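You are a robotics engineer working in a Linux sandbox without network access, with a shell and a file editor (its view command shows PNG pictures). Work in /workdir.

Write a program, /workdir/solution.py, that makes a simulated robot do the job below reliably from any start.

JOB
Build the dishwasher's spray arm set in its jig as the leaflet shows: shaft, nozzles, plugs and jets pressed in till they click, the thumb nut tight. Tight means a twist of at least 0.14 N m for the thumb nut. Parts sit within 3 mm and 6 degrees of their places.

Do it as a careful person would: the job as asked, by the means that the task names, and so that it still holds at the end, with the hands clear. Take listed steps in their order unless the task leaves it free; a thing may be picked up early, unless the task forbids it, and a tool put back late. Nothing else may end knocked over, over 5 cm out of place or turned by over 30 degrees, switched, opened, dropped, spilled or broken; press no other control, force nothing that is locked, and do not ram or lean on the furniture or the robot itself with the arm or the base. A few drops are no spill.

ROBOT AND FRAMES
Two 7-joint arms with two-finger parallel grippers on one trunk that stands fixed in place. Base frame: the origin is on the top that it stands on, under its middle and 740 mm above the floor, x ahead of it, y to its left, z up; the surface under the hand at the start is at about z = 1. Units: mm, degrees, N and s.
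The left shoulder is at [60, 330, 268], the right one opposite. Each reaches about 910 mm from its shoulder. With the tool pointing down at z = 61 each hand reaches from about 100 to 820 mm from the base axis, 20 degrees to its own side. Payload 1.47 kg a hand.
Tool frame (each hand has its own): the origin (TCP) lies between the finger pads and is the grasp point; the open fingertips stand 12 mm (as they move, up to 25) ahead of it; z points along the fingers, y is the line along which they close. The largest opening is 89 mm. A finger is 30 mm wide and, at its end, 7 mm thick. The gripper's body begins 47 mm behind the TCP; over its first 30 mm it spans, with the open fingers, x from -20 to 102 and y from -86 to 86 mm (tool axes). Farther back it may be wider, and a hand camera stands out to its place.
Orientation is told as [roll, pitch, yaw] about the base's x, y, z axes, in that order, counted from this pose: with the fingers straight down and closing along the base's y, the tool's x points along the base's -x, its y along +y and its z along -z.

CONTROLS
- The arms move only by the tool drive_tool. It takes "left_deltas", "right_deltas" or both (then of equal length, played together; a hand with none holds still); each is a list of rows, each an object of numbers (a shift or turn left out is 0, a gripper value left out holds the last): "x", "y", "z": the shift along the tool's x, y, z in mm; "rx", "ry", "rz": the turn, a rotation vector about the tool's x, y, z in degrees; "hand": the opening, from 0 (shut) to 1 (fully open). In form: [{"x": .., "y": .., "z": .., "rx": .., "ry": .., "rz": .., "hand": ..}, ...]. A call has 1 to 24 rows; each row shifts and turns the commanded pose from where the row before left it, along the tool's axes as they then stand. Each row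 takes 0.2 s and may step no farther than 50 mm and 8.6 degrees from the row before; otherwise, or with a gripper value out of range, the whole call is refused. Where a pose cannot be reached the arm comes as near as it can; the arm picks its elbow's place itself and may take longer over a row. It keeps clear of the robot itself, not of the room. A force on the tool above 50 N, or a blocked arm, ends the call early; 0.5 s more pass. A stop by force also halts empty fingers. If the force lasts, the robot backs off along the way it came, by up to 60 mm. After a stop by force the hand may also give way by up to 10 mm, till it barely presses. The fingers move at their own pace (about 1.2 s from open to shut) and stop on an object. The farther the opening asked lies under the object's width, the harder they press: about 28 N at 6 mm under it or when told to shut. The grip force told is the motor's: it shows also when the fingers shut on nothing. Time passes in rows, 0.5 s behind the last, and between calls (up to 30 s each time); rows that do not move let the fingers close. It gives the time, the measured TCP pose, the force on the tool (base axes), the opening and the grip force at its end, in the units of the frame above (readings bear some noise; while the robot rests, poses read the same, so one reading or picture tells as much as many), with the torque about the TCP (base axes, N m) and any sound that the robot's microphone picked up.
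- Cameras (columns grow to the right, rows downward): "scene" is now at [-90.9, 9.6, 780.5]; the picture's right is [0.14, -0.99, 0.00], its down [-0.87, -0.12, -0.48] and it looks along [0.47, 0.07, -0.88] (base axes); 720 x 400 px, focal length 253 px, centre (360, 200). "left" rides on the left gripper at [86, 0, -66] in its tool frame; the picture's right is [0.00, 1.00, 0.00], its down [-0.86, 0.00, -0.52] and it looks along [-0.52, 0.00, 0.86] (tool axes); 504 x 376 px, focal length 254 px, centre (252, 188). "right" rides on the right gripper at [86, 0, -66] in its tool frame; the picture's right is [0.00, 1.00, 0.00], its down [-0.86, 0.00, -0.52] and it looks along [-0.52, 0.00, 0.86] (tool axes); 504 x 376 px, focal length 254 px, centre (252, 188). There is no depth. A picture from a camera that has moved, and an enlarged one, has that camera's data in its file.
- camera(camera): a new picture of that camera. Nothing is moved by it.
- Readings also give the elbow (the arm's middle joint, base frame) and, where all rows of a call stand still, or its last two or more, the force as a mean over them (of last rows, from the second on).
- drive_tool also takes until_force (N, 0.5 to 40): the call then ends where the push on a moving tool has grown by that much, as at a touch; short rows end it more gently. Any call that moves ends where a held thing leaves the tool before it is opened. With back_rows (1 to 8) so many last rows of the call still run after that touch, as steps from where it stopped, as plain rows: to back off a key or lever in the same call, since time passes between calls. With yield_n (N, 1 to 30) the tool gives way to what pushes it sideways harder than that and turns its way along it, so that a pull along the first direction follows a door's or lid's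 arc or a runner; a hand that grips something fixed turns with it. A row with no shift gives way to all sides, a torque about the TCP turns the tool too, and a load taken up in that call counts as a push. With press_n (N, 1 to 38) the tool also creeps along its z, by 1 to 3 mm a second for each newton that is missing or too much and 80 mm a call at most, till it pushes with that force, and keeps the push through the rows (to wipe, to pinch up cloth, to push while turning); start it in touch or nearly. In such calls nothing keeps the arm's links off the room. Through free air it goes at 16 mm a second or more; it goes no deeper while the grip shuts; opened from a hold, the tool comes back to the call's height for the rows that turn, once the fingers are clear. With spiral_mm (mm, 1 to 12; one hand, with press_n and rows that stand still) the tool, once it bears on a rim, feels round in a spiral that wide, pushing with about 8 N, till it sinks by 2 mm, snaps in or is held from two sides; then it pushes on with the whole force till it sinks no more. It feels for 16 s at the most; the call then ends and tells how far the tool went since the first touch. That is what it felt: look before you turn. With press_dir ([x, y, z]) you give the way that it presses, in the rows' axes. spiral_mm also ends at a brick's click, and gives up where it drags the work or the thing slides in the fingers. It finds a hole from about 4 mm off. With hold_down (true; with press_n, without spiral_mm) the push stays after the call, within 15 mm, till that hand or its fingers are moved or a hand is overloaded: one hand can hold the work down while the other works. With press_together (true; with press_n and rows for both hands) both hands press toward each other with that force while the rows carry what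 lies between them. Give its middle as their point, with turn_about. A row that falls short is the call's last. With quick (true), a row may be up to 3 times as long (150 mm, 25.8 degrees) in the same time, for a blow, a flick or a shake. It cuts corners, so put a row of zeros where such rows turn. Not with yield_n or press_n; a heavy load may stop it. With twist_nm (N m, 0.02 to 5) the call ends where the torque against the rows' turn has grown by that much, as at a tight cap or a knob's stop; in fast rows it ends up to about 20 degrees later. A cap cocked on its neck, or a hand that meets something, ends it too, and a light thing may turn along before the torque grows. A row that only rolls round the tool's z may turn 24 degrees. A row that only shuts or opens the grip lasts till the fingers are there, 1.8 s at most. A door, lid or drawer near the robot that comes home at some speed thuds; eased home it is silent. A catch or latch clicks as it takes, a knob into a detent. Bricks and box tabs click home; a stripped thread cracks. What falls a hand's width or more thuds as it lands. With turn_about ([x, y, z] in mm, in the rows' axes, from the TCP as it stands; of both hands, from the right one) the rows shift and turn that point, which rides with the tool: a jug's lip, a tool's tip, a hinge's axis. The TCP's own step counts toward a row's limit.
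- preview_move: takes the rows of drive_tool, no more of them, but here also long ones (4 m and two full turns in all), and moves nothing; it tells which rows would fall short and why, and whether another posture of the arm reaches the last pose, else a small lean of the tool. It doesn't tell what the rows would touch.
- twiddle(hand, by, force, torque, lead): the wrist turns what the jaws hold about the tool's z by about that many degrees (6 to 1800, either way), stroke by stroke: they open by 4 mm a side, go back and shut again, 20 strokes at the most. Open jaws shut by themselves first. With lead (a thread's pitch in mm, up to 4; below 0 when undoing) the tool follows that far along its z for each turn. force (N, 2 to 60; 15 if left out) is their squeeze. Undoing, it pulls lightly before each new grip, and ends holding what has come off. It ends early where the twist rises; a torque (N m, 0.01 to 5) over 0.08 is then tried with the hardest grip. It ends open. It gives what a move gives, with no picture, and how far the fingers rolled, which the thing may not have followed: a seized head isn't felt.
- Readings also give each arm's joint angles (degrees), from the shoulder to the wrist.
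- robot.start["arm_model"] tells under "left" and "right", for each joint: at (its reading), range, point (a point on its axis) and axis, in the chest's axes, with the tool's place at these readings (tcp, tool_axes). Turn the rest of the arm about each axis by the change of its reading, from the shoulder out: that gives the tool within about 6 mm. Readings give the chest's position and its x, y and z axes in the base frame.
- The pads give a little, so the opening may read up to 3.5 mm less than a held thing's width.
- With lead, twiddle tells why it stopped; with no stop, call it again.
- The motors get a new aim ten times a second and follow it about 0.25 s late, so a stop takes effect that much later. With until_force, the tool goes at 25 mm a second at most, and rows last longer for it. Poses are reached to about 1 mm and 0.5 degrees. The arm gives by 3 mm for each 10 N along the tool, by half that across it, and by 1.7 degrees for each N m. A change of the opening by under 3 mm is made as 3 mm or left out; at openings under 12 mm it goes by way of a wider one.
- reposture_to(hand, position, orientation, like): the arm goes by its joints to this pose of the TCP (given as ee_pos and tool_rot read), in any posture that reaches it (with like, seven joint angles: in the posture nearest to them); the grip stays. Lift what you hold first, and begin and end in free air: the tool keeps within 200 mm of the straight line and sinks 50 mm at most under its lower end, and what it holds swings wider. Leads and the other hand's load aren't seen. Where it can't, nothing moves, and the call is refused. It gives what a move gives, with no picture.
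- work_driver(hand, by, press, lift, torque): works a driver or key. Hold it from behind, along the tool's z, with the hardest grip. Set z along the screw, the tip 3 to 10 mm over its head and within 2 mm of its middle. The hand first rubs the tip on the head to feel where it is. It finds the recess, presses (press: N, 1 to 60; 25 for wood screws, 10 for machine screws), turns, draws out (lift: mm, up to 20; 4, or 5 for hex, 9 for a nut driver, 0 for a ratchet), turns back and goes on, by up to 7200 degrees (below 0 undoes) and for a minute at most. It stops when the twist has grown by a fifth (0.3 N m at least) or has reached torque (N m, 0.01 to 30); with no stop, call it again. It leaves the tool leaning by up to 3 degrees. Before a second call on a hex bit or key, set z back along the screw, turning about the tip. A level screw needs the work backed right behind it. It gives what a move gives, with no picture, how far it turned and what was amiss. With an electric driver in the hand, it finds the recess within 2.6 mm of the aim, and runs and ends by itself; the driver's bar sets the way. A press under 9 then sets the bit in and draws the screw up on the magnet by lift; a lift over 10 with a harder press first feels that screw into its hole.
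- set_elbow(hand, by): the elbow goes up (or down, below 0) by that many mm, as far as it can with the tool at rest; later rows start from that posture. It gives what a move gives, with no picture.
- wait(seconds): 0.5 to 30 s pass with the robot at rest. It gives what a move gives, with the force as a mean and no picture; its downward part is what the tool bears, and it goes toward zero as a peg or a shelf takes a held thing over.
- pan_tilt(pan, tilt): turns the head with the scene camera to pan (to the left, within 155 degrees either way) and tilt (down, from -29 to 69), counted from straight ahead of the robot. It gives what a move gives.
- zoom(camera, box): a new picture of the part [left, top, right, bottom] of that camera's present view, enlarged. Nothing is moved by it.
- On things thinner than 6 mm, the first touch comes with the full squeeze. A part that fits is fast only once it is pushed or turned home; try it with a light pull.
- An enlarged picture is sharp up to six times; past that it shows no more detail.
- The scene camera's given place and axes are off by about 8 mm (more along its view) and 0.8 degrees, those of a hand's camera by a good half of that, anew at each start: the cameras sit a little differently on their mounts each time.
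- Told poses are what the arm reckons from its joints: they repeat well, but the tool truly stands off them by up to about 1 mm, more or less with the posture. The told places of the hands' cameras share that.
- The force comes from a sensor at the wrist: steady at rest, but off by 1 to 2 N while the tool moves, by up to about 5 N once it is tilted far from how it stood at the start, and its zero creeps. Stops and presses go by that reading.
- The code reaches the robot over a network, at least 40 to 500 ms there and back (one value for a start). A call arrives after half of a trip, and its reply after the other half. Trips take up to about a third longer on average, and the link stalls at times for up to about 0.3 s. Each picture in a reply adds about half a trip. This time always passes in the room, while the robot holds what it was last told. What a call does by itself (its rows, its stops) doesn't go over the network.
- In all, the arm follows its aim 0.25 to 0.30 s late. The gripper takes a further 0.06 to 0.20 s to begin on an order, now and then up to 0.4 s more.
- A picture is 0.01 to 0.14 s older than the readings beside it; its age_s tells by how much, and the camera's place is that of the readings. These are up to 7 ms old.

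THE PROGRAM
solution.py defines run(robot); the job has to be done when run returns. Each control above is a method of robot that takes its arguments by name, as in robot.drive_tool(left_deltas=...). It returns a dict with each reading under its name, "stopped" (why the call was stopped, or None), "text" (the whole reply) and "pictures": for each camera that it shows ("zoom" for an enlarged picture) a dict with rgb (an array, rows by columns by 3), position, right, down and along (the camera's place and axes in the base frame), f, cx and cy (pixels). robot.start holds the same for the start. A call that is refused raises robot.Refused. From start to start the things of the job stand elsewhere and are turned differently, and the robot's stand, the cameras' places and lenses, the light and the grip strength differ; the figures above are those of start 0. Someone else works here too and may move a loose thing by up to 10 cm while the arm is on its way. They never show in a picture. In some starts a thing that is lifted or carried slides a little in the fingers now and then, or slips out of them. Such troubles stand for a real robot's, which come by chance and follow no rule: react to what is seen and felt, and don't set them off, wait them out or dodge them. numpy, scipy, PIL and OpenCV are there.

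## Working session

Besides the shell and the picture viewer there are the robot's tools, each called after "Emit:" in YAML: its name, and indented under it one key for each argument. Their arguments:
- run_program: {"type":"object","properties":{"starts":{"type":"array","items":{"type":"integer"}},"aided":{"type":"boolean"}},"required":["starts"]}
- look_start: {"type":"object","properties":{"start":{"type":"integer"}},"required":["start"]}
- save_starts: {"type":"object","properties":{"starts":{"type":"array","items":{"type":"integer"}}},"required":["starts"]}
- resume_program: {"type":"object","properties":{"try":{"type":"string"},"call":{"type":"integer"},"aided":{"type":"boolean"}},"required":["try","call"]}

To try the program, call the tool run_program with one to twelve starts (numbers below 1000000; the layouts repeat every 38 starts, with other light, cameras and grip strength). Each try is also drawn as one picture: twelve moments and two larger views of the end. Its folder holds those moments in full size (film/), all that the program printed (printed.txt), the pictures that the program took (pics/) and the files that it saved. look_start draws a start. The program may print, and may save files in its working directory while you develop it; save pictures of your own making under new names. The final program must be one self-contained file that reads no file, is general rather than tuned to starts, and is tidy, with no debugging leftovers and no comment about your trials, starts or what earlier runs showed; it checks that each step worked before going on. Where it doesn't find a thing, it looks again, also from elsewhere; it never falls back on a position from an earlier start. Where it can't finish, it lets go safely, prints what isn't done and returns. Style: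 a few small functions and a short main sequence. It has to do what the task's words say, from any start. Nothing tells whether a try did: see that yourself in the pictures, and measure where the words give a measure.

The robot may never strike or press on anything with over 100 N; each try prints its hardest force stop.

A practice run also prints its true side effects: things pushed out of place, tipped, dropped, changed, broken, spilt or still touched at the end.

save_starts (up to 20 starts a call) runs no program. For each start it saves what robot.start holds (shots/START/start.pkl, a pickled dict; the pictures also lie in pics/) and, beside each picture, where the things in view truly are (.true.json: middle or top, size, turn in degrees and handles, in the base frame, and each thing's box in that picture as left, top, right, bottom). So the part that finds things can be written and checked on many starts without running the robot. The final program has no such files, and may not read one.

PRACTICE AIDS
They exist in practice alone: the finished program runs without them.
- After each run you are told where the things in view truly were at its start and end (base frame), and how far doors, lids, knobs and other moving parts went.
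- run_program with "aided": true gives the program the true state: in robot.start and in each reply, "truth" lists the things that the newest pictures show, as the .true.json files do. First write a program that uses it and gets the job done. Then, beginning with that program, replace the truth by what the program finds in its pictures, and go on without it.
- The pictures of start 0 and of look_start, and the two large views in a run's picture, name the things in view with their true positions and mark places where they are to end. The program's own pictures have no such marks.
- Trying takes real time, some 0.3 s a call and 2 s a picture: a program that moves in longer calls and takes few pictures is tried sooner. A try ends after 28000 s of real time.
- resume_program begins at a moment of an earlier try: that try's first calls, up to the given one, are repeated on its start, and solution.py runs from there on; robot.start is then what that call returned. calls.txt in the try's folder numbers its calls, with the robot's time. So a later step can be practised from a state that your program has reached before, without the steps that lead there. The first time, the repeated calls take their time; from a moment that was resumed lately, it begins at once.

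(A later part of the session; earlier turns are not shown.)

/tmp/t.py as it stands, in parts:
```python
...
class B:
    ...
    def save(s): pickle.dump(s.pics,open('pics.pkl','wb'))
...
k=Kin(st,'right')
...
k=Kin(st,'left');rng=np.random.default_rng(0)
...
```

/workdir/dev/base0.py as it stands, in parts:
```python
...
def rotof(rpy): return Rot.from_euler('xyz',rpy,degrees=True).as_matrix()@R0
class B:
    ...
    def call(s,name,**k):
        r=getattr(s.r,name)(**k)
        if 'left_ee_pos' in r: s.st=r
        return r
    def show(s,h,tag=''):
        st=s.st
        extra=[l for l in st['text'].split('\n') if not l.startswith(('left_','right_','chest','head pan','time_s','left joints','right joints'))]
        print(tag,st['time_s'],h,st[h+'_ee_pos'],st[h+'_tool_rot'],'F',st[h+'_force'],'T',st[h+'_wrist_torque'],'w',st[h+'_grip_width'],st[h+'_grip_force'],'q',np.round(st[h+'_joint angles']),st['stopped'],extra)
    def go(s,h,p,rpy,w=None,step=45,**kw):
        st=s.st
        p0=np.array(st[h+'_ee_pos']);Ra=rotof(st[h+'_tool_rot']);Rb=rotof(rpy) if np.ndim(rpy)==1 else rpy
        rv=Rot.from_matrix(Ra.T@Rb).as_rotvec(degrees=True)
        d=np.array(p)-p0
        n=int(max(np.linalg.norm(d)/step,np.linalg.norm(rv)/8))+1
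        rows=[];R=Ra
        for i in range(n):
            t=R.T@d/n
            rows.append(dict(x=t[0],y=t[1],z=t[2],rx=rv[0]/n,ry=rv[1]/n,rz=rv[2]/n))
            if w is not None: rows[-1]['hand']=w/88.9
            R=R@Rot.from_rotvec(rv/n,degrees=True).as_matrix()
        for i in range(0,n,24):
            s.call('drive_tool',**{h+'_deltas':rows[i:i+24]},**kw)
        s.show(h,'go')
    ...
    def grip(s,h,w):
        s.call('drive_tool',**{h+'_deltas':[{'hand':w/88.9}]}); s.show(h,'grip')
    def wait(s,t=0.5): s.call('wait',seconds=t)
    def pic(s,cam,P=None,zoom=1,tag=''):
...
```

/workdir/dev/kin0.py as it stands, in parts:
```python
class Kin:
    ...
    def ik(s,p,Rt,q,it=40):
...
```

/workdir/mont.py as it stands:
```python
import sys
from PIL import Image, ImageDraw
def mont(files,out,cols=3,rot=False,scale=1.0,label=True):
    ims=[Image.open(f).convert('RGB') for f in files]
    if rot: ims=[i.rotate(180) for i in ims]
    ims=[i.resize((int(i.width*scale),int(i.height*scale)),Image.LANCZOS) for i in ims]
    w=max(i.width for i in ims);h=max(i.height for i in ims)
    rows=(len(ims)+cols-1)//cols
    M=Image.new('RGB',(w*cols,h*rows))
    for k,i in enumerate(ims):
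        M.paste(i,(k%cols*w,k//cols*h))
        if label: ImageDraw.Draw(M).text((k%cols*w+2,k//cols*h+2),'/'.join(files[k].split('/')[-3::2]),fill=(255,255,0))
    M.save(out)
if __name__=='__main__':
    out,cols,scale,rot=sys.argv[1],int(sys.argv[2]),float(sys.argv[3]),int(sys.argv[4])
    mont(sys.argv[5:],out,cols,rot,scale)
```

View /workdir/runs/007_start0/film.png

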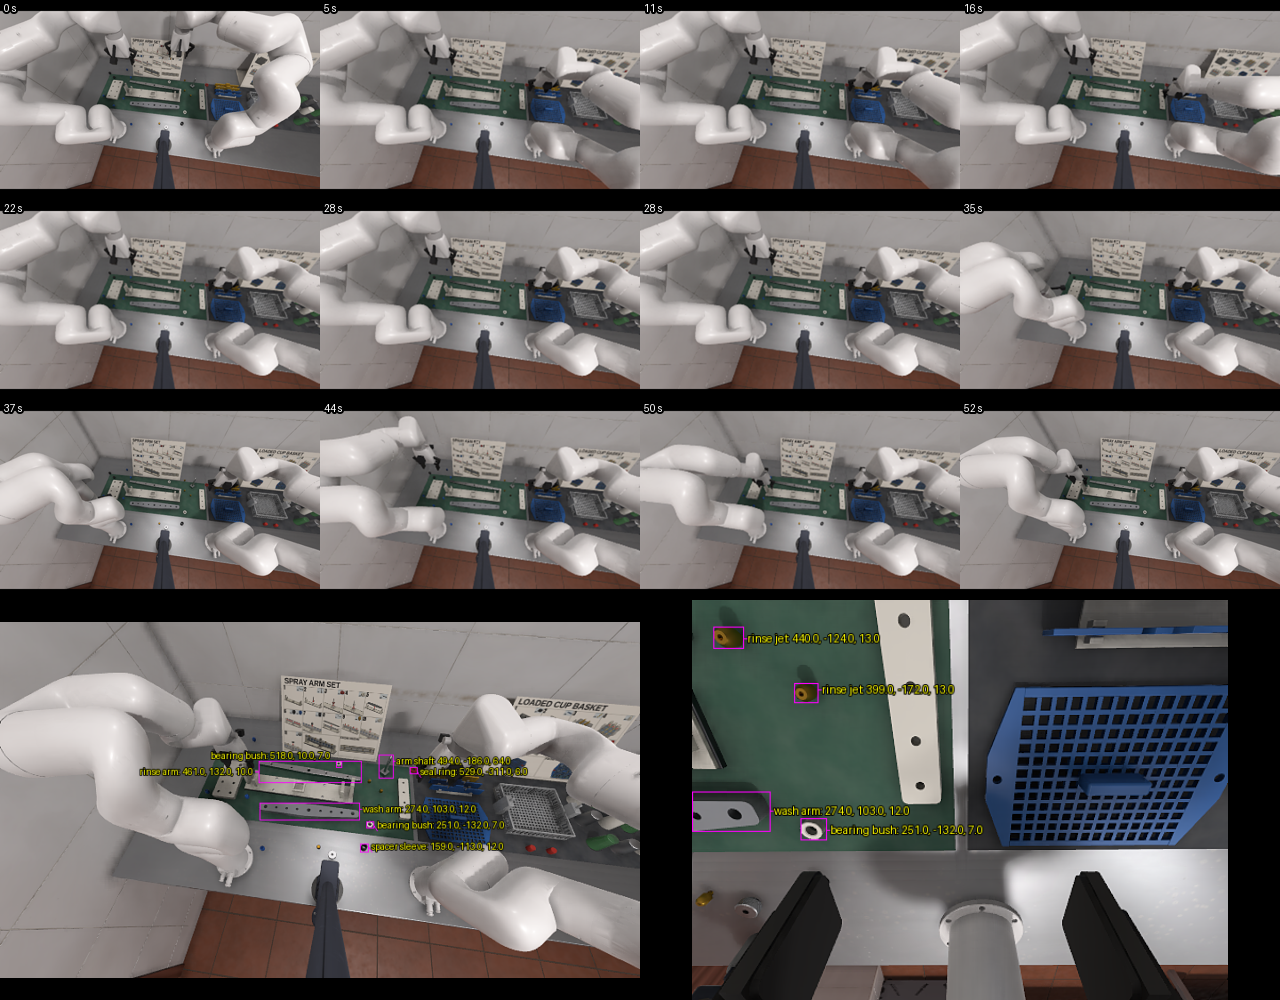

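```bash
cd /workdir; python3 - <<'E'
from PIL import Image
import glob
fs=sorted(glob.glob('runs/007_start0/film/*.png'))
print(fs,Image.open(fs[0]).size)
M=Image.new('RGB',(1600,900))
for i,f in enumerate(fs):
    im=Image.open(f);w,h=im.size
    M.paste(im.crop((int(w*.52),int(h*.28),int(w*.72),int(h*.55))).resize((400,300),Image.LANCZOS),(i%4*400,i//4*300))
M.save('/tmp/m.png')
E
```

```text
['runs/007_start0/film/00_0s.png', 'runs/007_start0/film/01_5s.png', 'runs/007_start0/film/02_11s.png', 'runs/007_start0/film/03_16s.png', 'runs/007_start0/film/04_22s.png', 'runs/007_start0/film/05_28s.png', 'runs/007_start0/film/06_28s.png', 'runs/007_start0/film/07_35s.png', 'runs/007_start0/film/08_37s.png', 'runs/007_start0/film/09_44s.png', 'runs/007_start0/film/10_50s.png', 'runs/007_start0/film/11_52s.png'] (640, 400)
```

View /tmp/m.png

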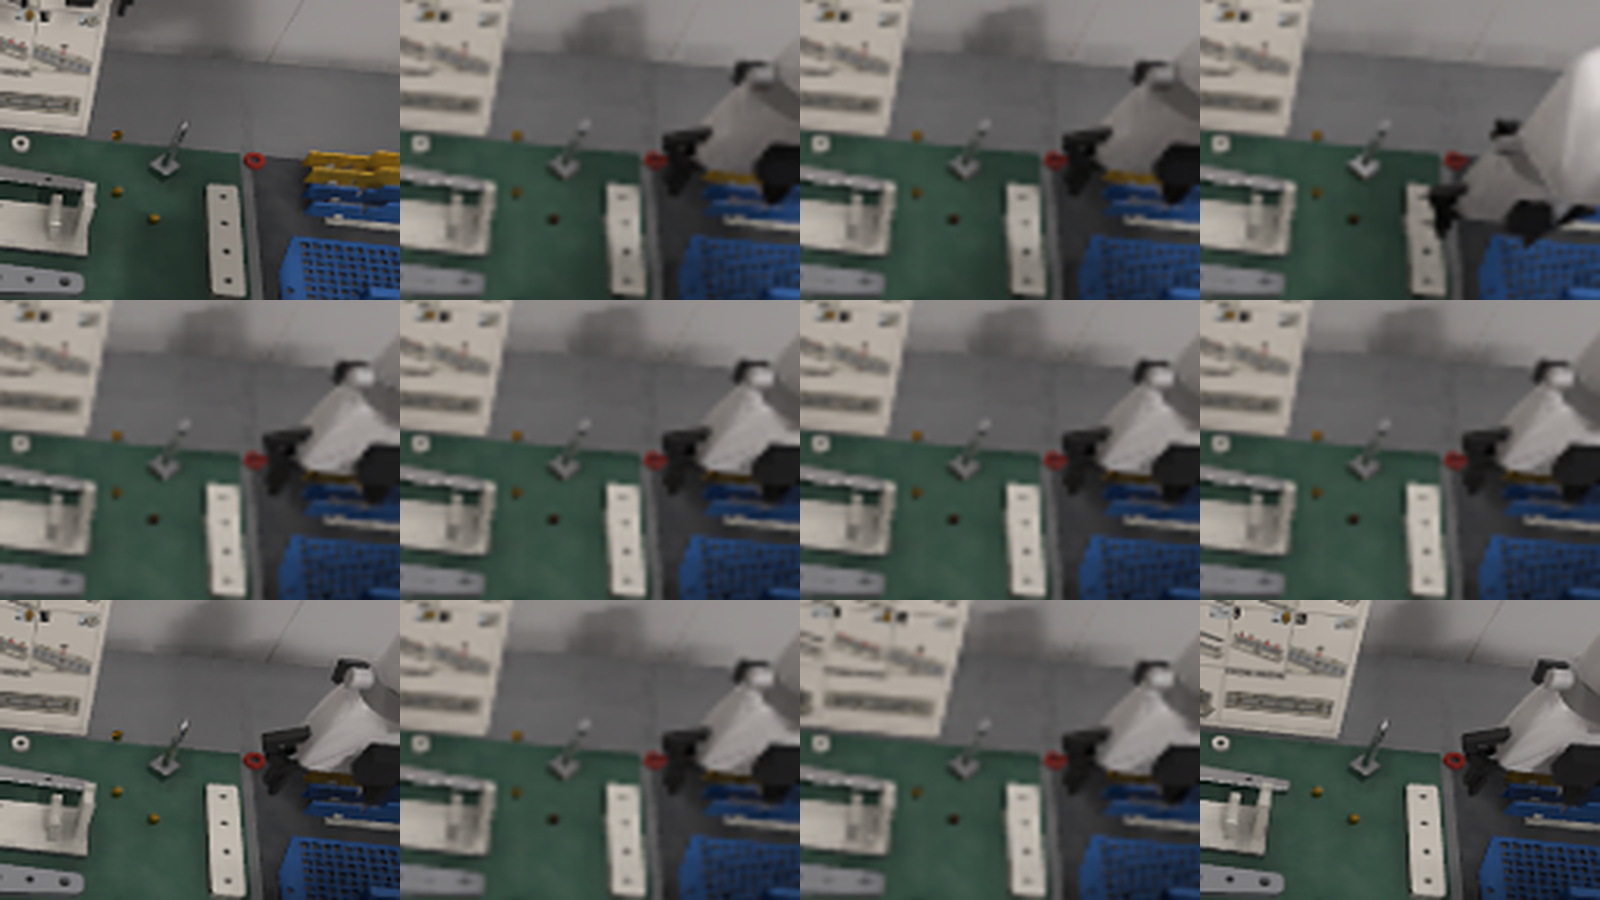

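```bash
cd /workdir; cat dev/base0.py dev/kin0.py > solution.py; cat >> solution.py <<'E'
def run(robot):
    b=B(robot); t0=time.time()
    K={h:Kin(robot.start,h) for h in('left','right')}
    def rep(h,p,rpy,seed=[0,0,0,120,0,60,0]):
        q,ok=K[h].ik(np.array(p),rotof(rpy),np.radians(seed))
        b.rep(h,p,rpy,like=np.degrees(q[0]).tolist())
    rep('left',[300,560,400],[0,0,180])
    def cam(c,rpy):
        rep('right',np.array(c)-rotof(rpy)@[86.4,0,-66.4],rpy);b.wait()
    cam([370,130,300],[0,31,180]);b.pic('right');b.pic('right',[370,130,15],2);b.pic('right',[370,130,15],6)
    for P in ([274,103,22],[274,0,22],[274,206,22],[461,132,18],[455,0,18],[470,260,18],[370,-60,50]): b.pic('right',P,3)
    cam([370,0,300],[0,10,90]);b.pic('right');b.pic('right',[370,130,15],2)
    cam([370,200,300],[0,20,270]);b.pic('right');b.pic('right',[370,130,15],2)
    cam([500,100,330],[0,10,180]);b.pic('right');b.pic('right',[370,130,15],2)
    cam([370,-60,300],[0,31,180]);b.pic('right');b.pic('right',[370,-60,50],4)
    cam([370,-180,260],[0,-20,90]);b.pic('right');b.pic('right',[370,-60,80],4);b.pic('right',[370,320,80],6)
    cam([300,-350,330],[0,-20,60]);b.pic('right')
    cam([330,-300,90],[0,-45,55]);b.pic('right');b.pic('right',[494,-186,110],6);b.pic('right',[494,-186,15],6);b.pic('right',[399,-172,13],6);b.pic('right',[529,-311,6],6);b.pic('right',[370,-75,80],5)
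    cam([300,-350,330],[0,-20,60])
    b.save();print(time.time()-t0)
E
```

```text
(no output)
```

Emit:
run_program:
  starts: [0]
  aided: true

```text
start 0: the program ran to its end; ended at 58 s after 47 calls; force stops 0; side effects: none; picture: runs/008_start0/film.png
truly, at the start (base frame, mm): seal ring middle [529.0, -311.0, 6.0], turned 58.0 degrees; bearing bush middle [518.0, 10.0, 7.0], turned 95.0 degrees; bearing bush middle [251.0, -132.0, 7.0], turned 85.0 degrees; spacer sleeve middle [159.0, -113.0, 12.0], turned -77.0 degrees; wash arm middle [274.0, 103.0, 12.0], turned -88.0 degrees; rinse arm middle [461.0, 132.0, 10.0], turned -94.0 degrees; arm shaft middle [494.0, -186.0, 64.0], turned 48.0 degrees; flush plug middle [498.0, 498.0, 13.0], turned -82.0 degrees; flush plug middle [541.0, 553.0, 13.0], turned 170.0 degrees; wash nozzle middle [303.0, 355.0, 13.0], turned -81.0 degrees; wash nozzle middle [518.0, 351.0, 13.0], turned 98.0 degrees; wash nozzle middle [305.0, 521.0, 13.0], turned -53.0 degrees; wash nozzle middle [603.0, 411.0, 11.0], turned 142.0 degrees; rinse jet middle [440.0, -124.0, 13.0], turned 57.0 degrees; rinse jet middle [399.0, -172.0, 13.0], turned -16.0 degrees; rinse jet middle [548.0, -122.0, 11.0], turned 82.0 degrees
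truly, at the end (base frame, mm): seal ring middle [529.0, -311.0, 6.0], turned 58.0 degrees; bearing bush middle [518.0, 10.0, 7.0], turned 95.0 degrees; bearing bush middle [251.0, -132.0, 7.0], turned 85.0 degrees; spacer sleeve middle [159.0, -113.0, 12.0], turned -77.0 degrees; wash arm middle [274.0, 103.0, 12.0], turned -88.0 degrees; rinse arm middle [461.0, 132.0, 10.0], turned -94.0 degrees; arm shaft middle [494.0, -186.0, 64.0], turned 48.0 degrees; flush plug middle [498.0, 498.0, 13.0], turned -82.0 degrees; flush plug middle [541.0, 553.0, 13.0], turned 170.0 degrees; wash nozzle middle [303.0, 355.0, 13.0], turned -81.0 degrees; wash nozzle middle [518.0, 351.0, 13.0], turned 98.0 degrees; wash nozzle middle [107.0, 242.0, 11.0], turned -116.0 degrees; wash nozzle middle [231.0, 411.0, 13.0], turned -54.0 degrees; wash nozzle middle [305.0, 521.0, 13.0], turned -53.0 degrees; wash nozzle middle [603.0, 411.0, 11.0], turned 142.0 degrees; rinse jet middle [440.0, -124.0, 13.0], turned 57.0 degrees
rep 3.1 left [299.5, 560.3, 400.0] [0.1, 0.1, 180.0] F [0.3, 0.5, 0.1] T [-0.07, 0.04, 0.01] w 88.8 0.1 q [-13. -29. -21. 113. -10.  94. -33.] None []
rep 9.0 right [329.7, 129.8, 198.4] [0.0, 31.1, 179.9] F [0.1, 0.0, 0.1] T [0.0, 0.03, -0.01] w 88.8 0.1 q [  5.  20.  71. 117. -58.  62. 105.] None []
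rep 17.6 right [370.4, 73.7, 220.2] [0.1, 9.8, 90.1] F [0.0, -0.1, 0.0] T [0.01, 0.0, -0.01] w 88.8 0.0 q [ 26.  17.  33.  99. -14.  76. 153.] None []
rep 25.0 right [370.3, 141.4, 208.3] [0.2, 20.1, -89.8] F [-0.1, 0.0, 0.1] T [0.0, -0.01, -0.02] w 88.8 0.0 q [ 28.  10.  26. 116.  12.  40. -45.] None []
rep 30.6 right [427.1, 100.0, 250.1] [0.1, 10.1, -180.0] F [0.1, 0.0, 0.5] T [0.0, 0.02, -0.01] w 88.8 0.1 q [ 24.  15.  32.  99. -18.  64.  62.] None []
rep 35.4 right [330.0, -60.6, 198.3] [0.1, 31.0, 180.0] F [0.2, 0.3, 0.2] T [-0.03, 0.05, -0.02] w 88.8 0.1 q [ 12. -36.  44. 156.  -2.  32.  55.] None []
rep 39.8 right [370.0, -76.0, 227.3] [0.2, -19.9, 89.7] F [-0.1, 0.0, 0.2] T [0.0, -0.02, -0.01] w 88.8 0.0 q [ 10. -22.  20. 141.  31.  54. 102.] None []
rep 45.2 right [352.2, -260.2, 296.8] [0.0, -20.1, 59.9] F [-0.1, 0.2, 0.3] T [-0.04, 0.01, -0.02] w 88.8 0.0 q [-10. -47.   8. 147.  25.  72. 109.] None []
rep 49.5 right [392.5, -210.5, 103.9] [0.3, -45.1, 54.8] F [0.1, 0.2, 0.4] T [-0.06, 0.04, -0.02] w 88.8 0.1 q [  8. -17.   2. 165.  96.  31.  48.] None []
rep 56.5 right [352.2, -259.4, 297.3] [-0.2, -20.2, 60.0] F [-0.2, 0.4, 0.1] T [-0.05, -0.01, -0.02] w 88.8 0.1 q [-11. -47.   8. 147.  26.  72. 109.] None []
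47.7008159160614
```

```bash
cd /workdir; d=$(ls -d runs/*|tail -1);  python3 mont.py /tmp/m.png 4 0.9 1 $(ls $d/pics/*.png | tail -n 12)
```

```text
(no output)
```

View /tmp/m.png

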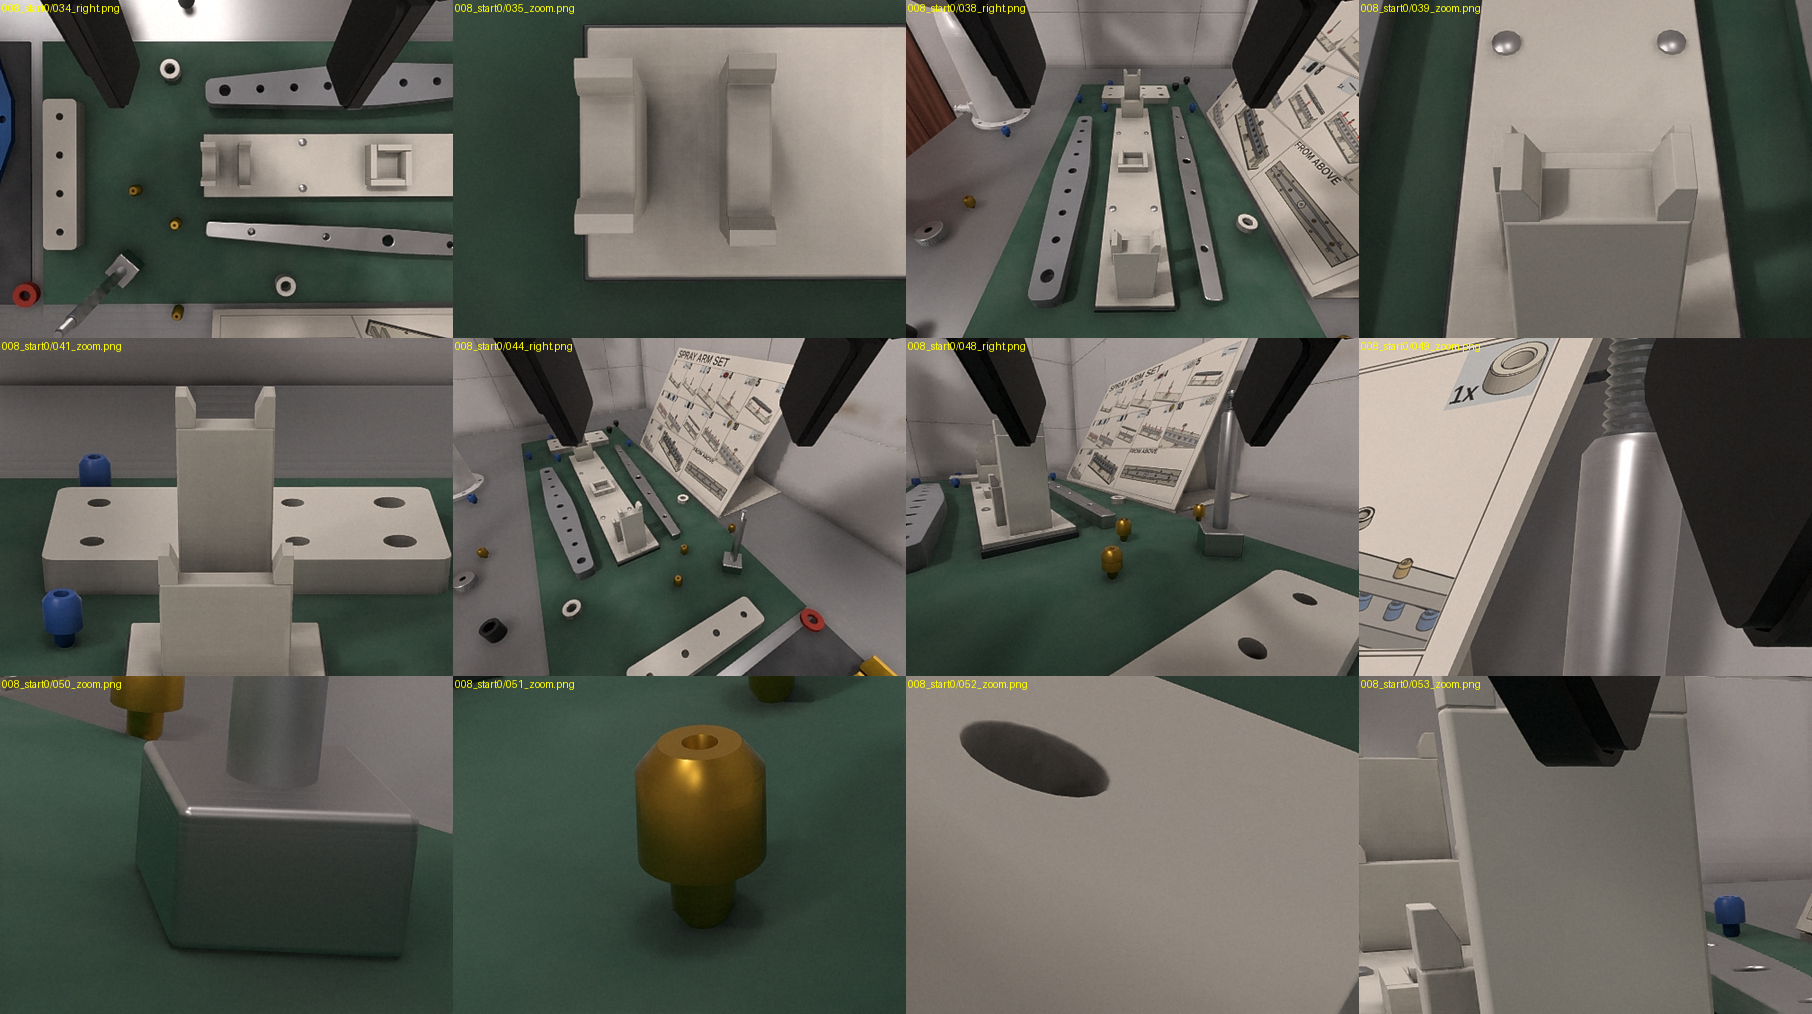

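```bash
cd /workdir; cat > dev/ba.py <<'E'
import numpy as np,pickle,cv2,itertools
from scipy.optimize import least_squares
from scipy.spatial.transform import Rotation as Rot
np.set_printoptions(suppress=True,precision=3,linewidth=200)
def pose(p,x):
    R=np.array([p['right'],p['down'],p['along']]).T
    return p['position']+R@x[:3],R@Rot.from_rotvec(x[3:6],degrees=True).as_matrix()
def rays(p,x,uv):
    c,R=pose(p,x);n=(np.array(uv,float)+.5-[p['cx'],p['cy']])/p['f']
    if len(x)>6: n=n*(1+x[6]+x[7]*(n**2).sum(-1,keepdims=True))
    d=np.concatenate([n,np.ones(n.shape[:-1]+(1,))],-1)@R.T
    return c,d/np.linalg.norm(d,axis=-1,keepdims=True)
def proj(p,x,P):
    c,R=pose(p,x);q=(np.array(P)-c)@R
    return q[...,:2]/q[...,2:]*p['f']+[p['cx']-.5,p['cy']-.5]
def ba(pics,n=6):
    s=cv2.SIFT_create(contrastThreshold=.02,enable_precise_upscale=True)
    F=[s.detectAndCompute(cv2.cvtColor(p['rgb'],cv2.COLOR_RGB2GRAY),None) for p in pics]
    M=[]
    def res(x,M):
        o=[]
        for i,j,a,b in M:
            c1,d1=rays(pics[i],x,a);c2,d2=rays(pics[j],x,b)
            nn=np.cross(d1,d2);o.append(nn@(c2-c1)/np.linalg.norm(nn,axis=1))
        return np.concatenate(o)
    for i,j in itertools.combinations(range(len(pics)),2):
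        if np.linalg.norm(pics[i]['position']-pics[j]['position'])<20 or len(F[i][0])<3 or len(F[j][0])<3: continue
        m=[a for a,b in cv2.BFMatcher().knnMatch(F[i][1],F[j][1],k=2) if a.distance<.85*b.distance]
        if not m: continue
        a=np.array([F[i][0][k.queryIdx].pt for k in m]);b=np.array([F[j][0][k.trainIdx].pt for k in m])
        ok=abs(res(np.zeros(6),[(i,j,a,b)]))<12
        if ok.sum(): M.append((i,j,a[ok],b[ok]))
    x=np.zeros(n)
    for sc in (3,1,.3):
        r=least_squares(res,x,args=(M,),loss='cauchy',f_scale=sc);x=r.x
    print(x,len(r.fun),np.percentile(abs(r.fun),[25,50,75]))
    return x
if __name__=='__main__':
    A=[p for p in pickle.load(open('runs/006_start0/pics.pkl','rb')) if p['cam']=='right']
    B=pickle.load(open('runs/008_start0/pics.pkl','rb'))
    ba(A);ba(B);ba(A+B);ba(A+B,8)
E
python3 dev/ba.py
```

```text
[ 3.411 -3.38   7.82   0.189 -0.281  0.199] 691 [0.31  2.027 6.684]
[ 3.385 -4.007  8.536  0.109 -0.278  0.045] 2144 [0.325 1.121 4.179]
[ 3.635 -3.359  8.209  0.22  -0.32   0.104] 6718 [0.344 1.657 5.819]
[ 3.629 -3.348  8.267  0.223 -0.319  0.105  0.    -0.   ] 6718 [0.345 1.655 5.824]
```

```bash
cd /workdir; cat > dev/meas.py <<'E'
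import sys; sys.path.insert(0,'/workdir/dev')
from ba import *
X=np.array([3.6,-3.4,8.2,.22,-.32,.1])
def plane(p,o,ex,ey,xr,yr,s,x=X,grid=10,gain=1.5):
    u,v=np.meshgrid(np.arange(xr[0],xr[1],1/s),np.arange(yr[1],yr[0],-1/s))
    m=proj(p,x,np.array(o)+u[...,None]*np.array(ex)+v[...,None]*np.array(ey)).astype('f4')
    im=cv2.remap(p['rgb'],m[...,0],m[...,1],cv2.INTER_CUBIC);im=np.clip(im*gain,0,255).astype('u1');g=im.copy()
    for a in range(int(np.ceil(xr[0]/grid))*grid,int(xr[1]),grid):
        cv2.line(g,(int((a-xr[0])*s),0),(int((a-xr[0])*s),9999),(255,0,255));cv2.putText(im,str(a),(int((a-xr[0])*s),10),0,.35,(255,255,0))
    for a in range(int(np.ceil(yr[0]/grid))*grid,int(yr[1]),grid):
        cv2.line(g,(0,int((yr[1]-a)*s)),(9999,int((yr[1]-a)*s)),(255,0,255));cv2.putText(im,str(a),(0,int((yr[1]-a)*s)),0,.35,(255,255,0))
    return cv2.addWeighted(im,.75,g,.25,0)
def side(p,o,xr,yr,s,x=X,grid=2,gain=1.5):
    d=np.array(o)-pose(p,x)[0];e=np.cross(d,[0,0,1]);e/=np.linalg.norm(e)
    print('elev',np.degrees(np.arcsin(-d[2]/np.linalg.norm(d))))
    return plane(p,o,e,[0,0,1],xr,yr,s,x,grid,gain)
def out(rows,f='/tmp/m.png'):
    R=[]
    for r in rows:
        h=max(i.shape[0] for i in r);R.append(np.hstack([np.pad(i,((0,h-i.shape[0]),(0,0),(0,0))) for i in r]))
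    w=max(i.shape[1] for i in R)
    cv2.imwrite(f,np.vstack([np.pad(i,((0,0),(0,w-i.shape[1]),(0,0))) for i in R])[...,::-1])
A=pickle.load(open('/workdir/runs/006_start0/pics.pkl','rb'))
B=pickle.load(open('/workdir/runs/008_start0/pics.pkl','rb'))
def ax(a): a=np.radians(a);return [np.cos(a),np.sin(a),0],[-np.sin(a),np.cos(a),0]
E
python3 - <<'E'
exec(open('/workdir/dev/meas.py').read())
out([[plane(B[4],[274,103,22],*ax(-88),(-20,200),(-32,32),7)],[plane(B[7],[461,132,18],*ax(-94),(-10,230),(-22,22),7)],
[plane(B[0],[370,130,12],*ax(-90),(-10,230),(-50,50),7,gain=1.2)]])
E
```

```text
(no output)
```

View /tmp/m.png

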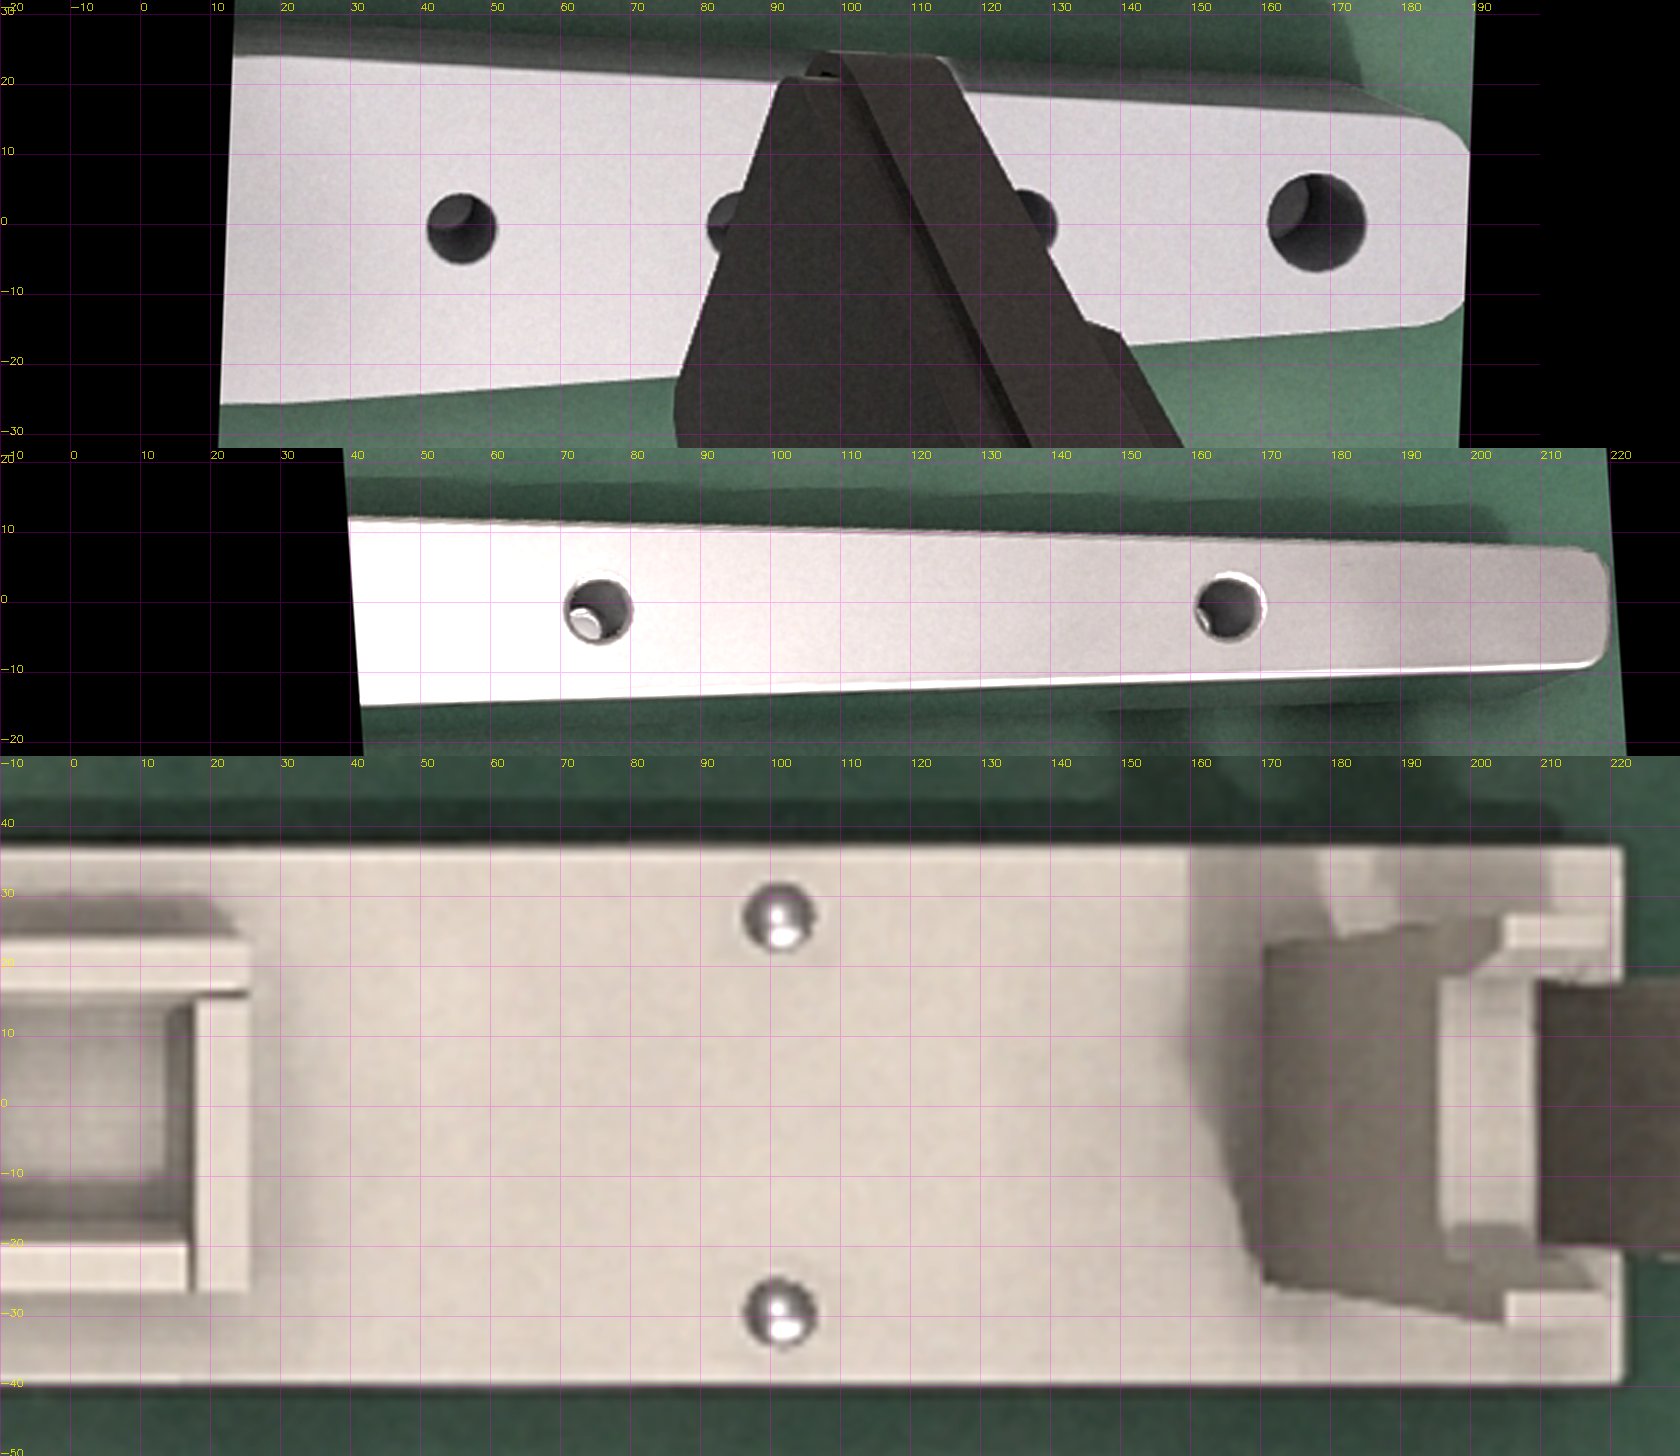

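```bash
cd /workdir; python3 - <<'E'
exec(open('/workdir/dev/meas.py').read())
print(len(A),len(B))
out([[side(B[25],[399,-172,2],(-12,12),(-4,27),16),side(A[14],[251,-132,2],(-16,16),(-22,32),10),side(A[15],[159,-113,0],(-15,15),(-10,36),12),side(A[16],[117,-4,0],(-18,18),(-10,30),12)],
[plane(B[20],[369.5,130+204,0],[1,0,0],[0,0,1],(-50,50),(0,115),6,grid=5),plane(B[20],[369.5,130+168,0],[1,0,0],[0,0,1],(-40,40),(0,115),6,grid=5),side(B[22],[494,-186,2],(-25,25),(-10,130),5,grid=5),side(B[23],[494,-186,2],(-12,12),(80,125),15)]])
E
```

```text
21 28
elev 31.062879447845138
elev 53.06933451699177
elev 37.138182981991484
elev 30.543720753351852
elev 23.08302940141163
elev 23.08292352907637
```

View /tmp/m.png

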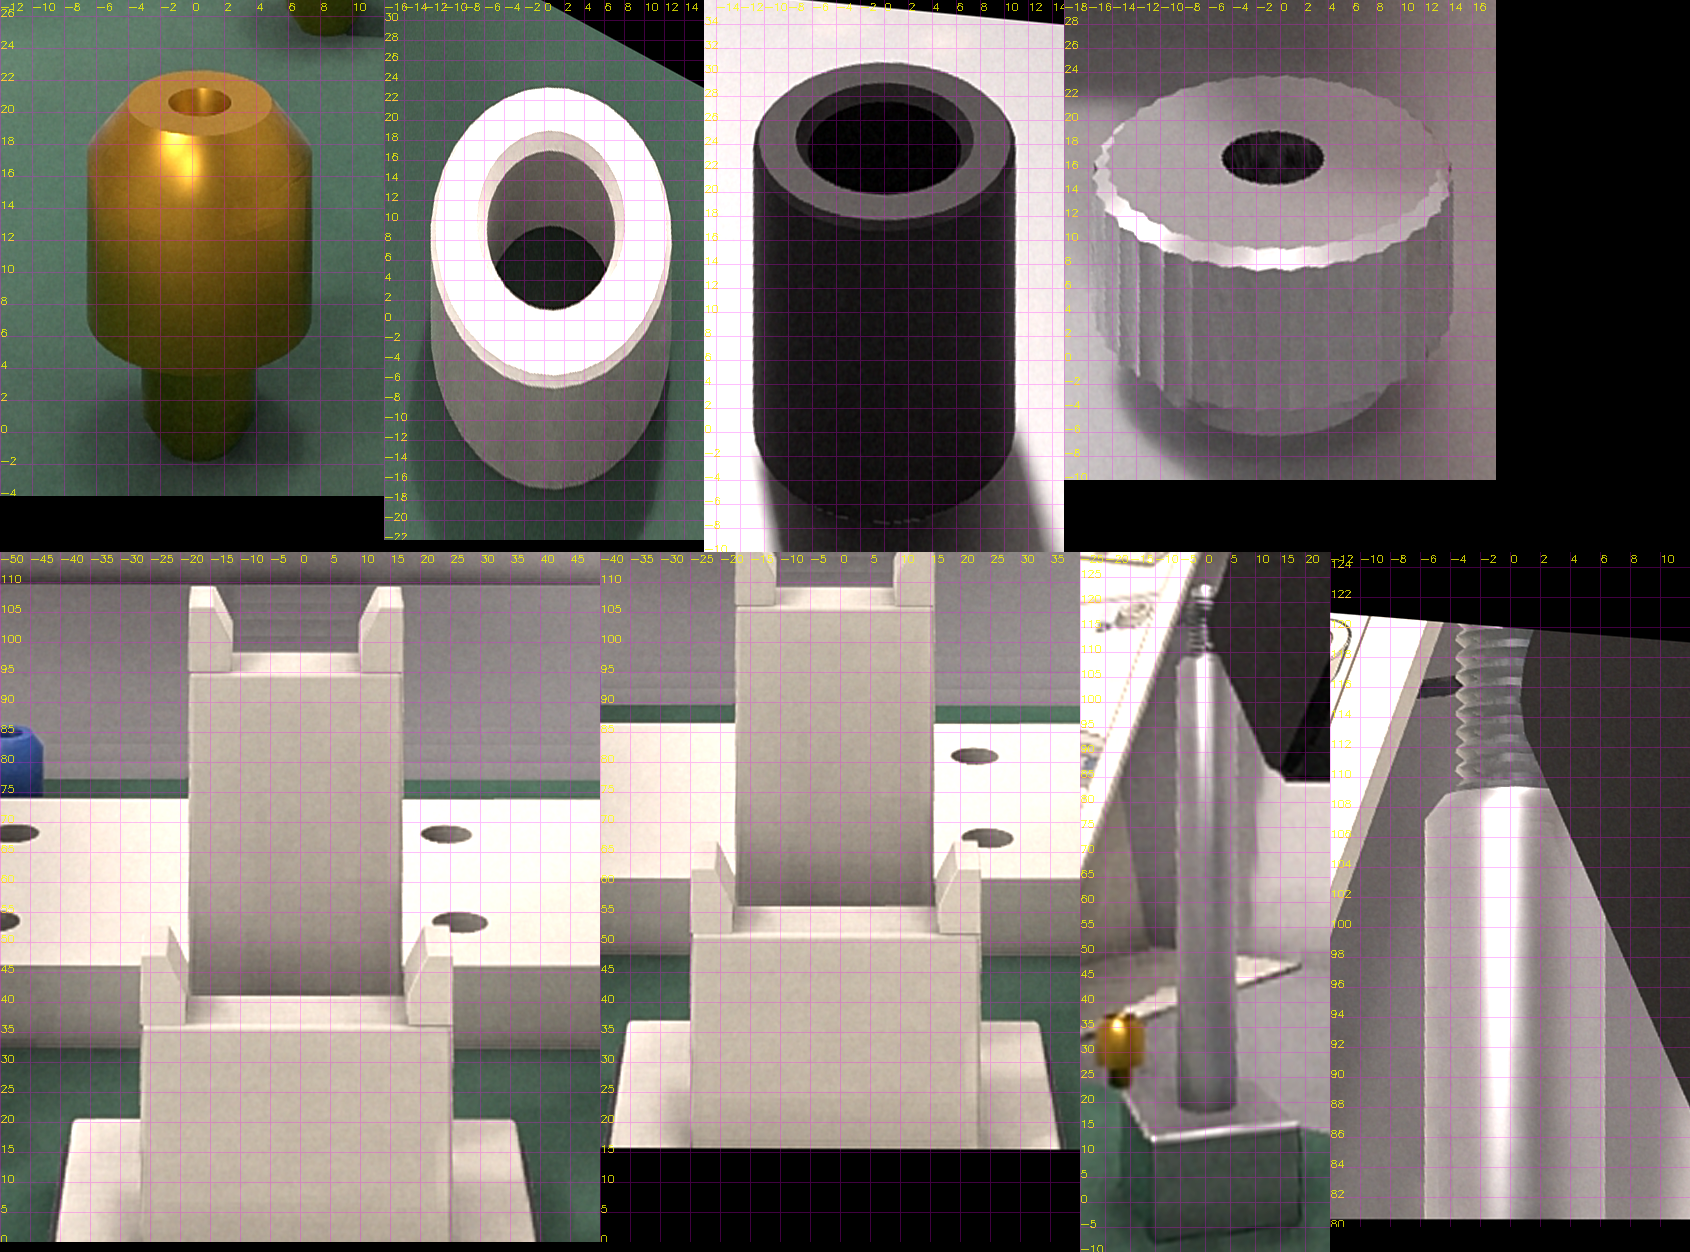

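```bash
cd /workdir; cat > dev/man0.py <<'E'
class M(B):
    def __init__(s,robot):
        B.__init__(s,robot)
        st0=pickle.loads(ST0)
        s.K={h:Kin(st0,h) for h in('left','right')}
    def mv(s,h,p,rpy,seed=[0,0,0,120,0,60,0]):
        q,ok=s.K[h].ik(np.array(p),rotof(rpy),np.radians(seed))
        s.rep(h,p,rpy,like=np.degrees(q[0]).tolist())
    def d(s,h,rows,tag='d',**k):
        s.call('drive_tool',**{h+'_deltas':rows},**k); s.show(h,tag)
    def truth(s,h,name,P,z=2):
        p=s.pic(h,P,z)
        print('   TRUTH',[(t['centre'],t['yaw'],t['tilt'],t['foot_top_z']) for t in p['truth'] if t['name']==name])
    def pick(s,h,xy,tipz,yaw,w,up=230):
        s.mv(h,[*xy,up],[0,0,yaw]);s.grip(h,w+14)
        s.go(h,[*xy,tipz+25],[0,0,yaw],step=30);s.grip(h,0);s.go(h,[*xy,up],[0,0,yaw])
E
python3 - <<'E'
import pickle
st=pickle.load(open('/workdir/shots/0/start.pkl','rb'))
open('/workdir/dev/st0.py','w').write('ST0=%r\n'%pickle.dumps({k:st[k] for k in('arm_model','chest axes','chest position')}))
E
cat dev/base0.py dev/kin0.py dev/st0.py dev/man0.py > solution.py; cat >> solution.py <<'E'
def run(robot):
    b=M(robot); t0=time.time(); h='right'; J=[369.4,130]
    b.mv('left',[300,560,400],[0,0,180])
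    b.pick(h,[494,-186],75,228,12,260)
    b.mv(h,[*J,260],[0,0,180]);b.go(h,[*J,75+25+12+20],[0,0,180]);b.truth(h,'arm shaft',[*J,40])
    b.d(h,[{'z':0}]*3,'spiral',press_n=28,spiral_mm=4);b.truth(h,'arm shaft',[*J,40])
    b.d(h,[{'z':-2}]*1,'up');b.grip(h,40);b.go(h,[*J,230],[0,0,180]);b.truth(h,'arm shaft',[*J,100])
    for name,xy,w in (('seal ring',[529,-311],29),('bearing bush',[251,-132],24)):
        b.pick(h,xy,4,180,w)
        b.mv(h,[*J,230],[0,0,180]);b.go(h,[*J,137+27+8],[0,0,180]);b.truth(h,name,[*J,140])
        b.go(h,[*J,110],[0,0,180],step=5,until_force=6);b.truth(h,name,[*J,90])
        b.go(h,[*J,80],[0,0,180],step=3,until_force=4)
        b.d(h,[{'z':-4}]*1,'up');b.grip(h,45);b.go(h,[*J,230],[0,0,180]);b.truth(h,name,[*J,60])
    b.pick(h,[274,103],10,92+180,50)
    b.mv(h,[*J,230],[0,0,270]);b.go(h,[*J,137+33+8],[0,0,270]);b.truth(h,'wash arm',[*J,140],1)
    b.go(h,[*J,85],[0,0,270],step=5,until_force=6);b.truth(h,'wash arm',[*J,90],1)
    b.d(h,[{'z':-2}]*1,'up');b.grip(h,70);b.go(h,[*J,230],[0,0,270]);b.truth(h,'wash arm',[*J,60],1)
    b.save();print(time.time()-t0)
E
```

```text
(no output)
```

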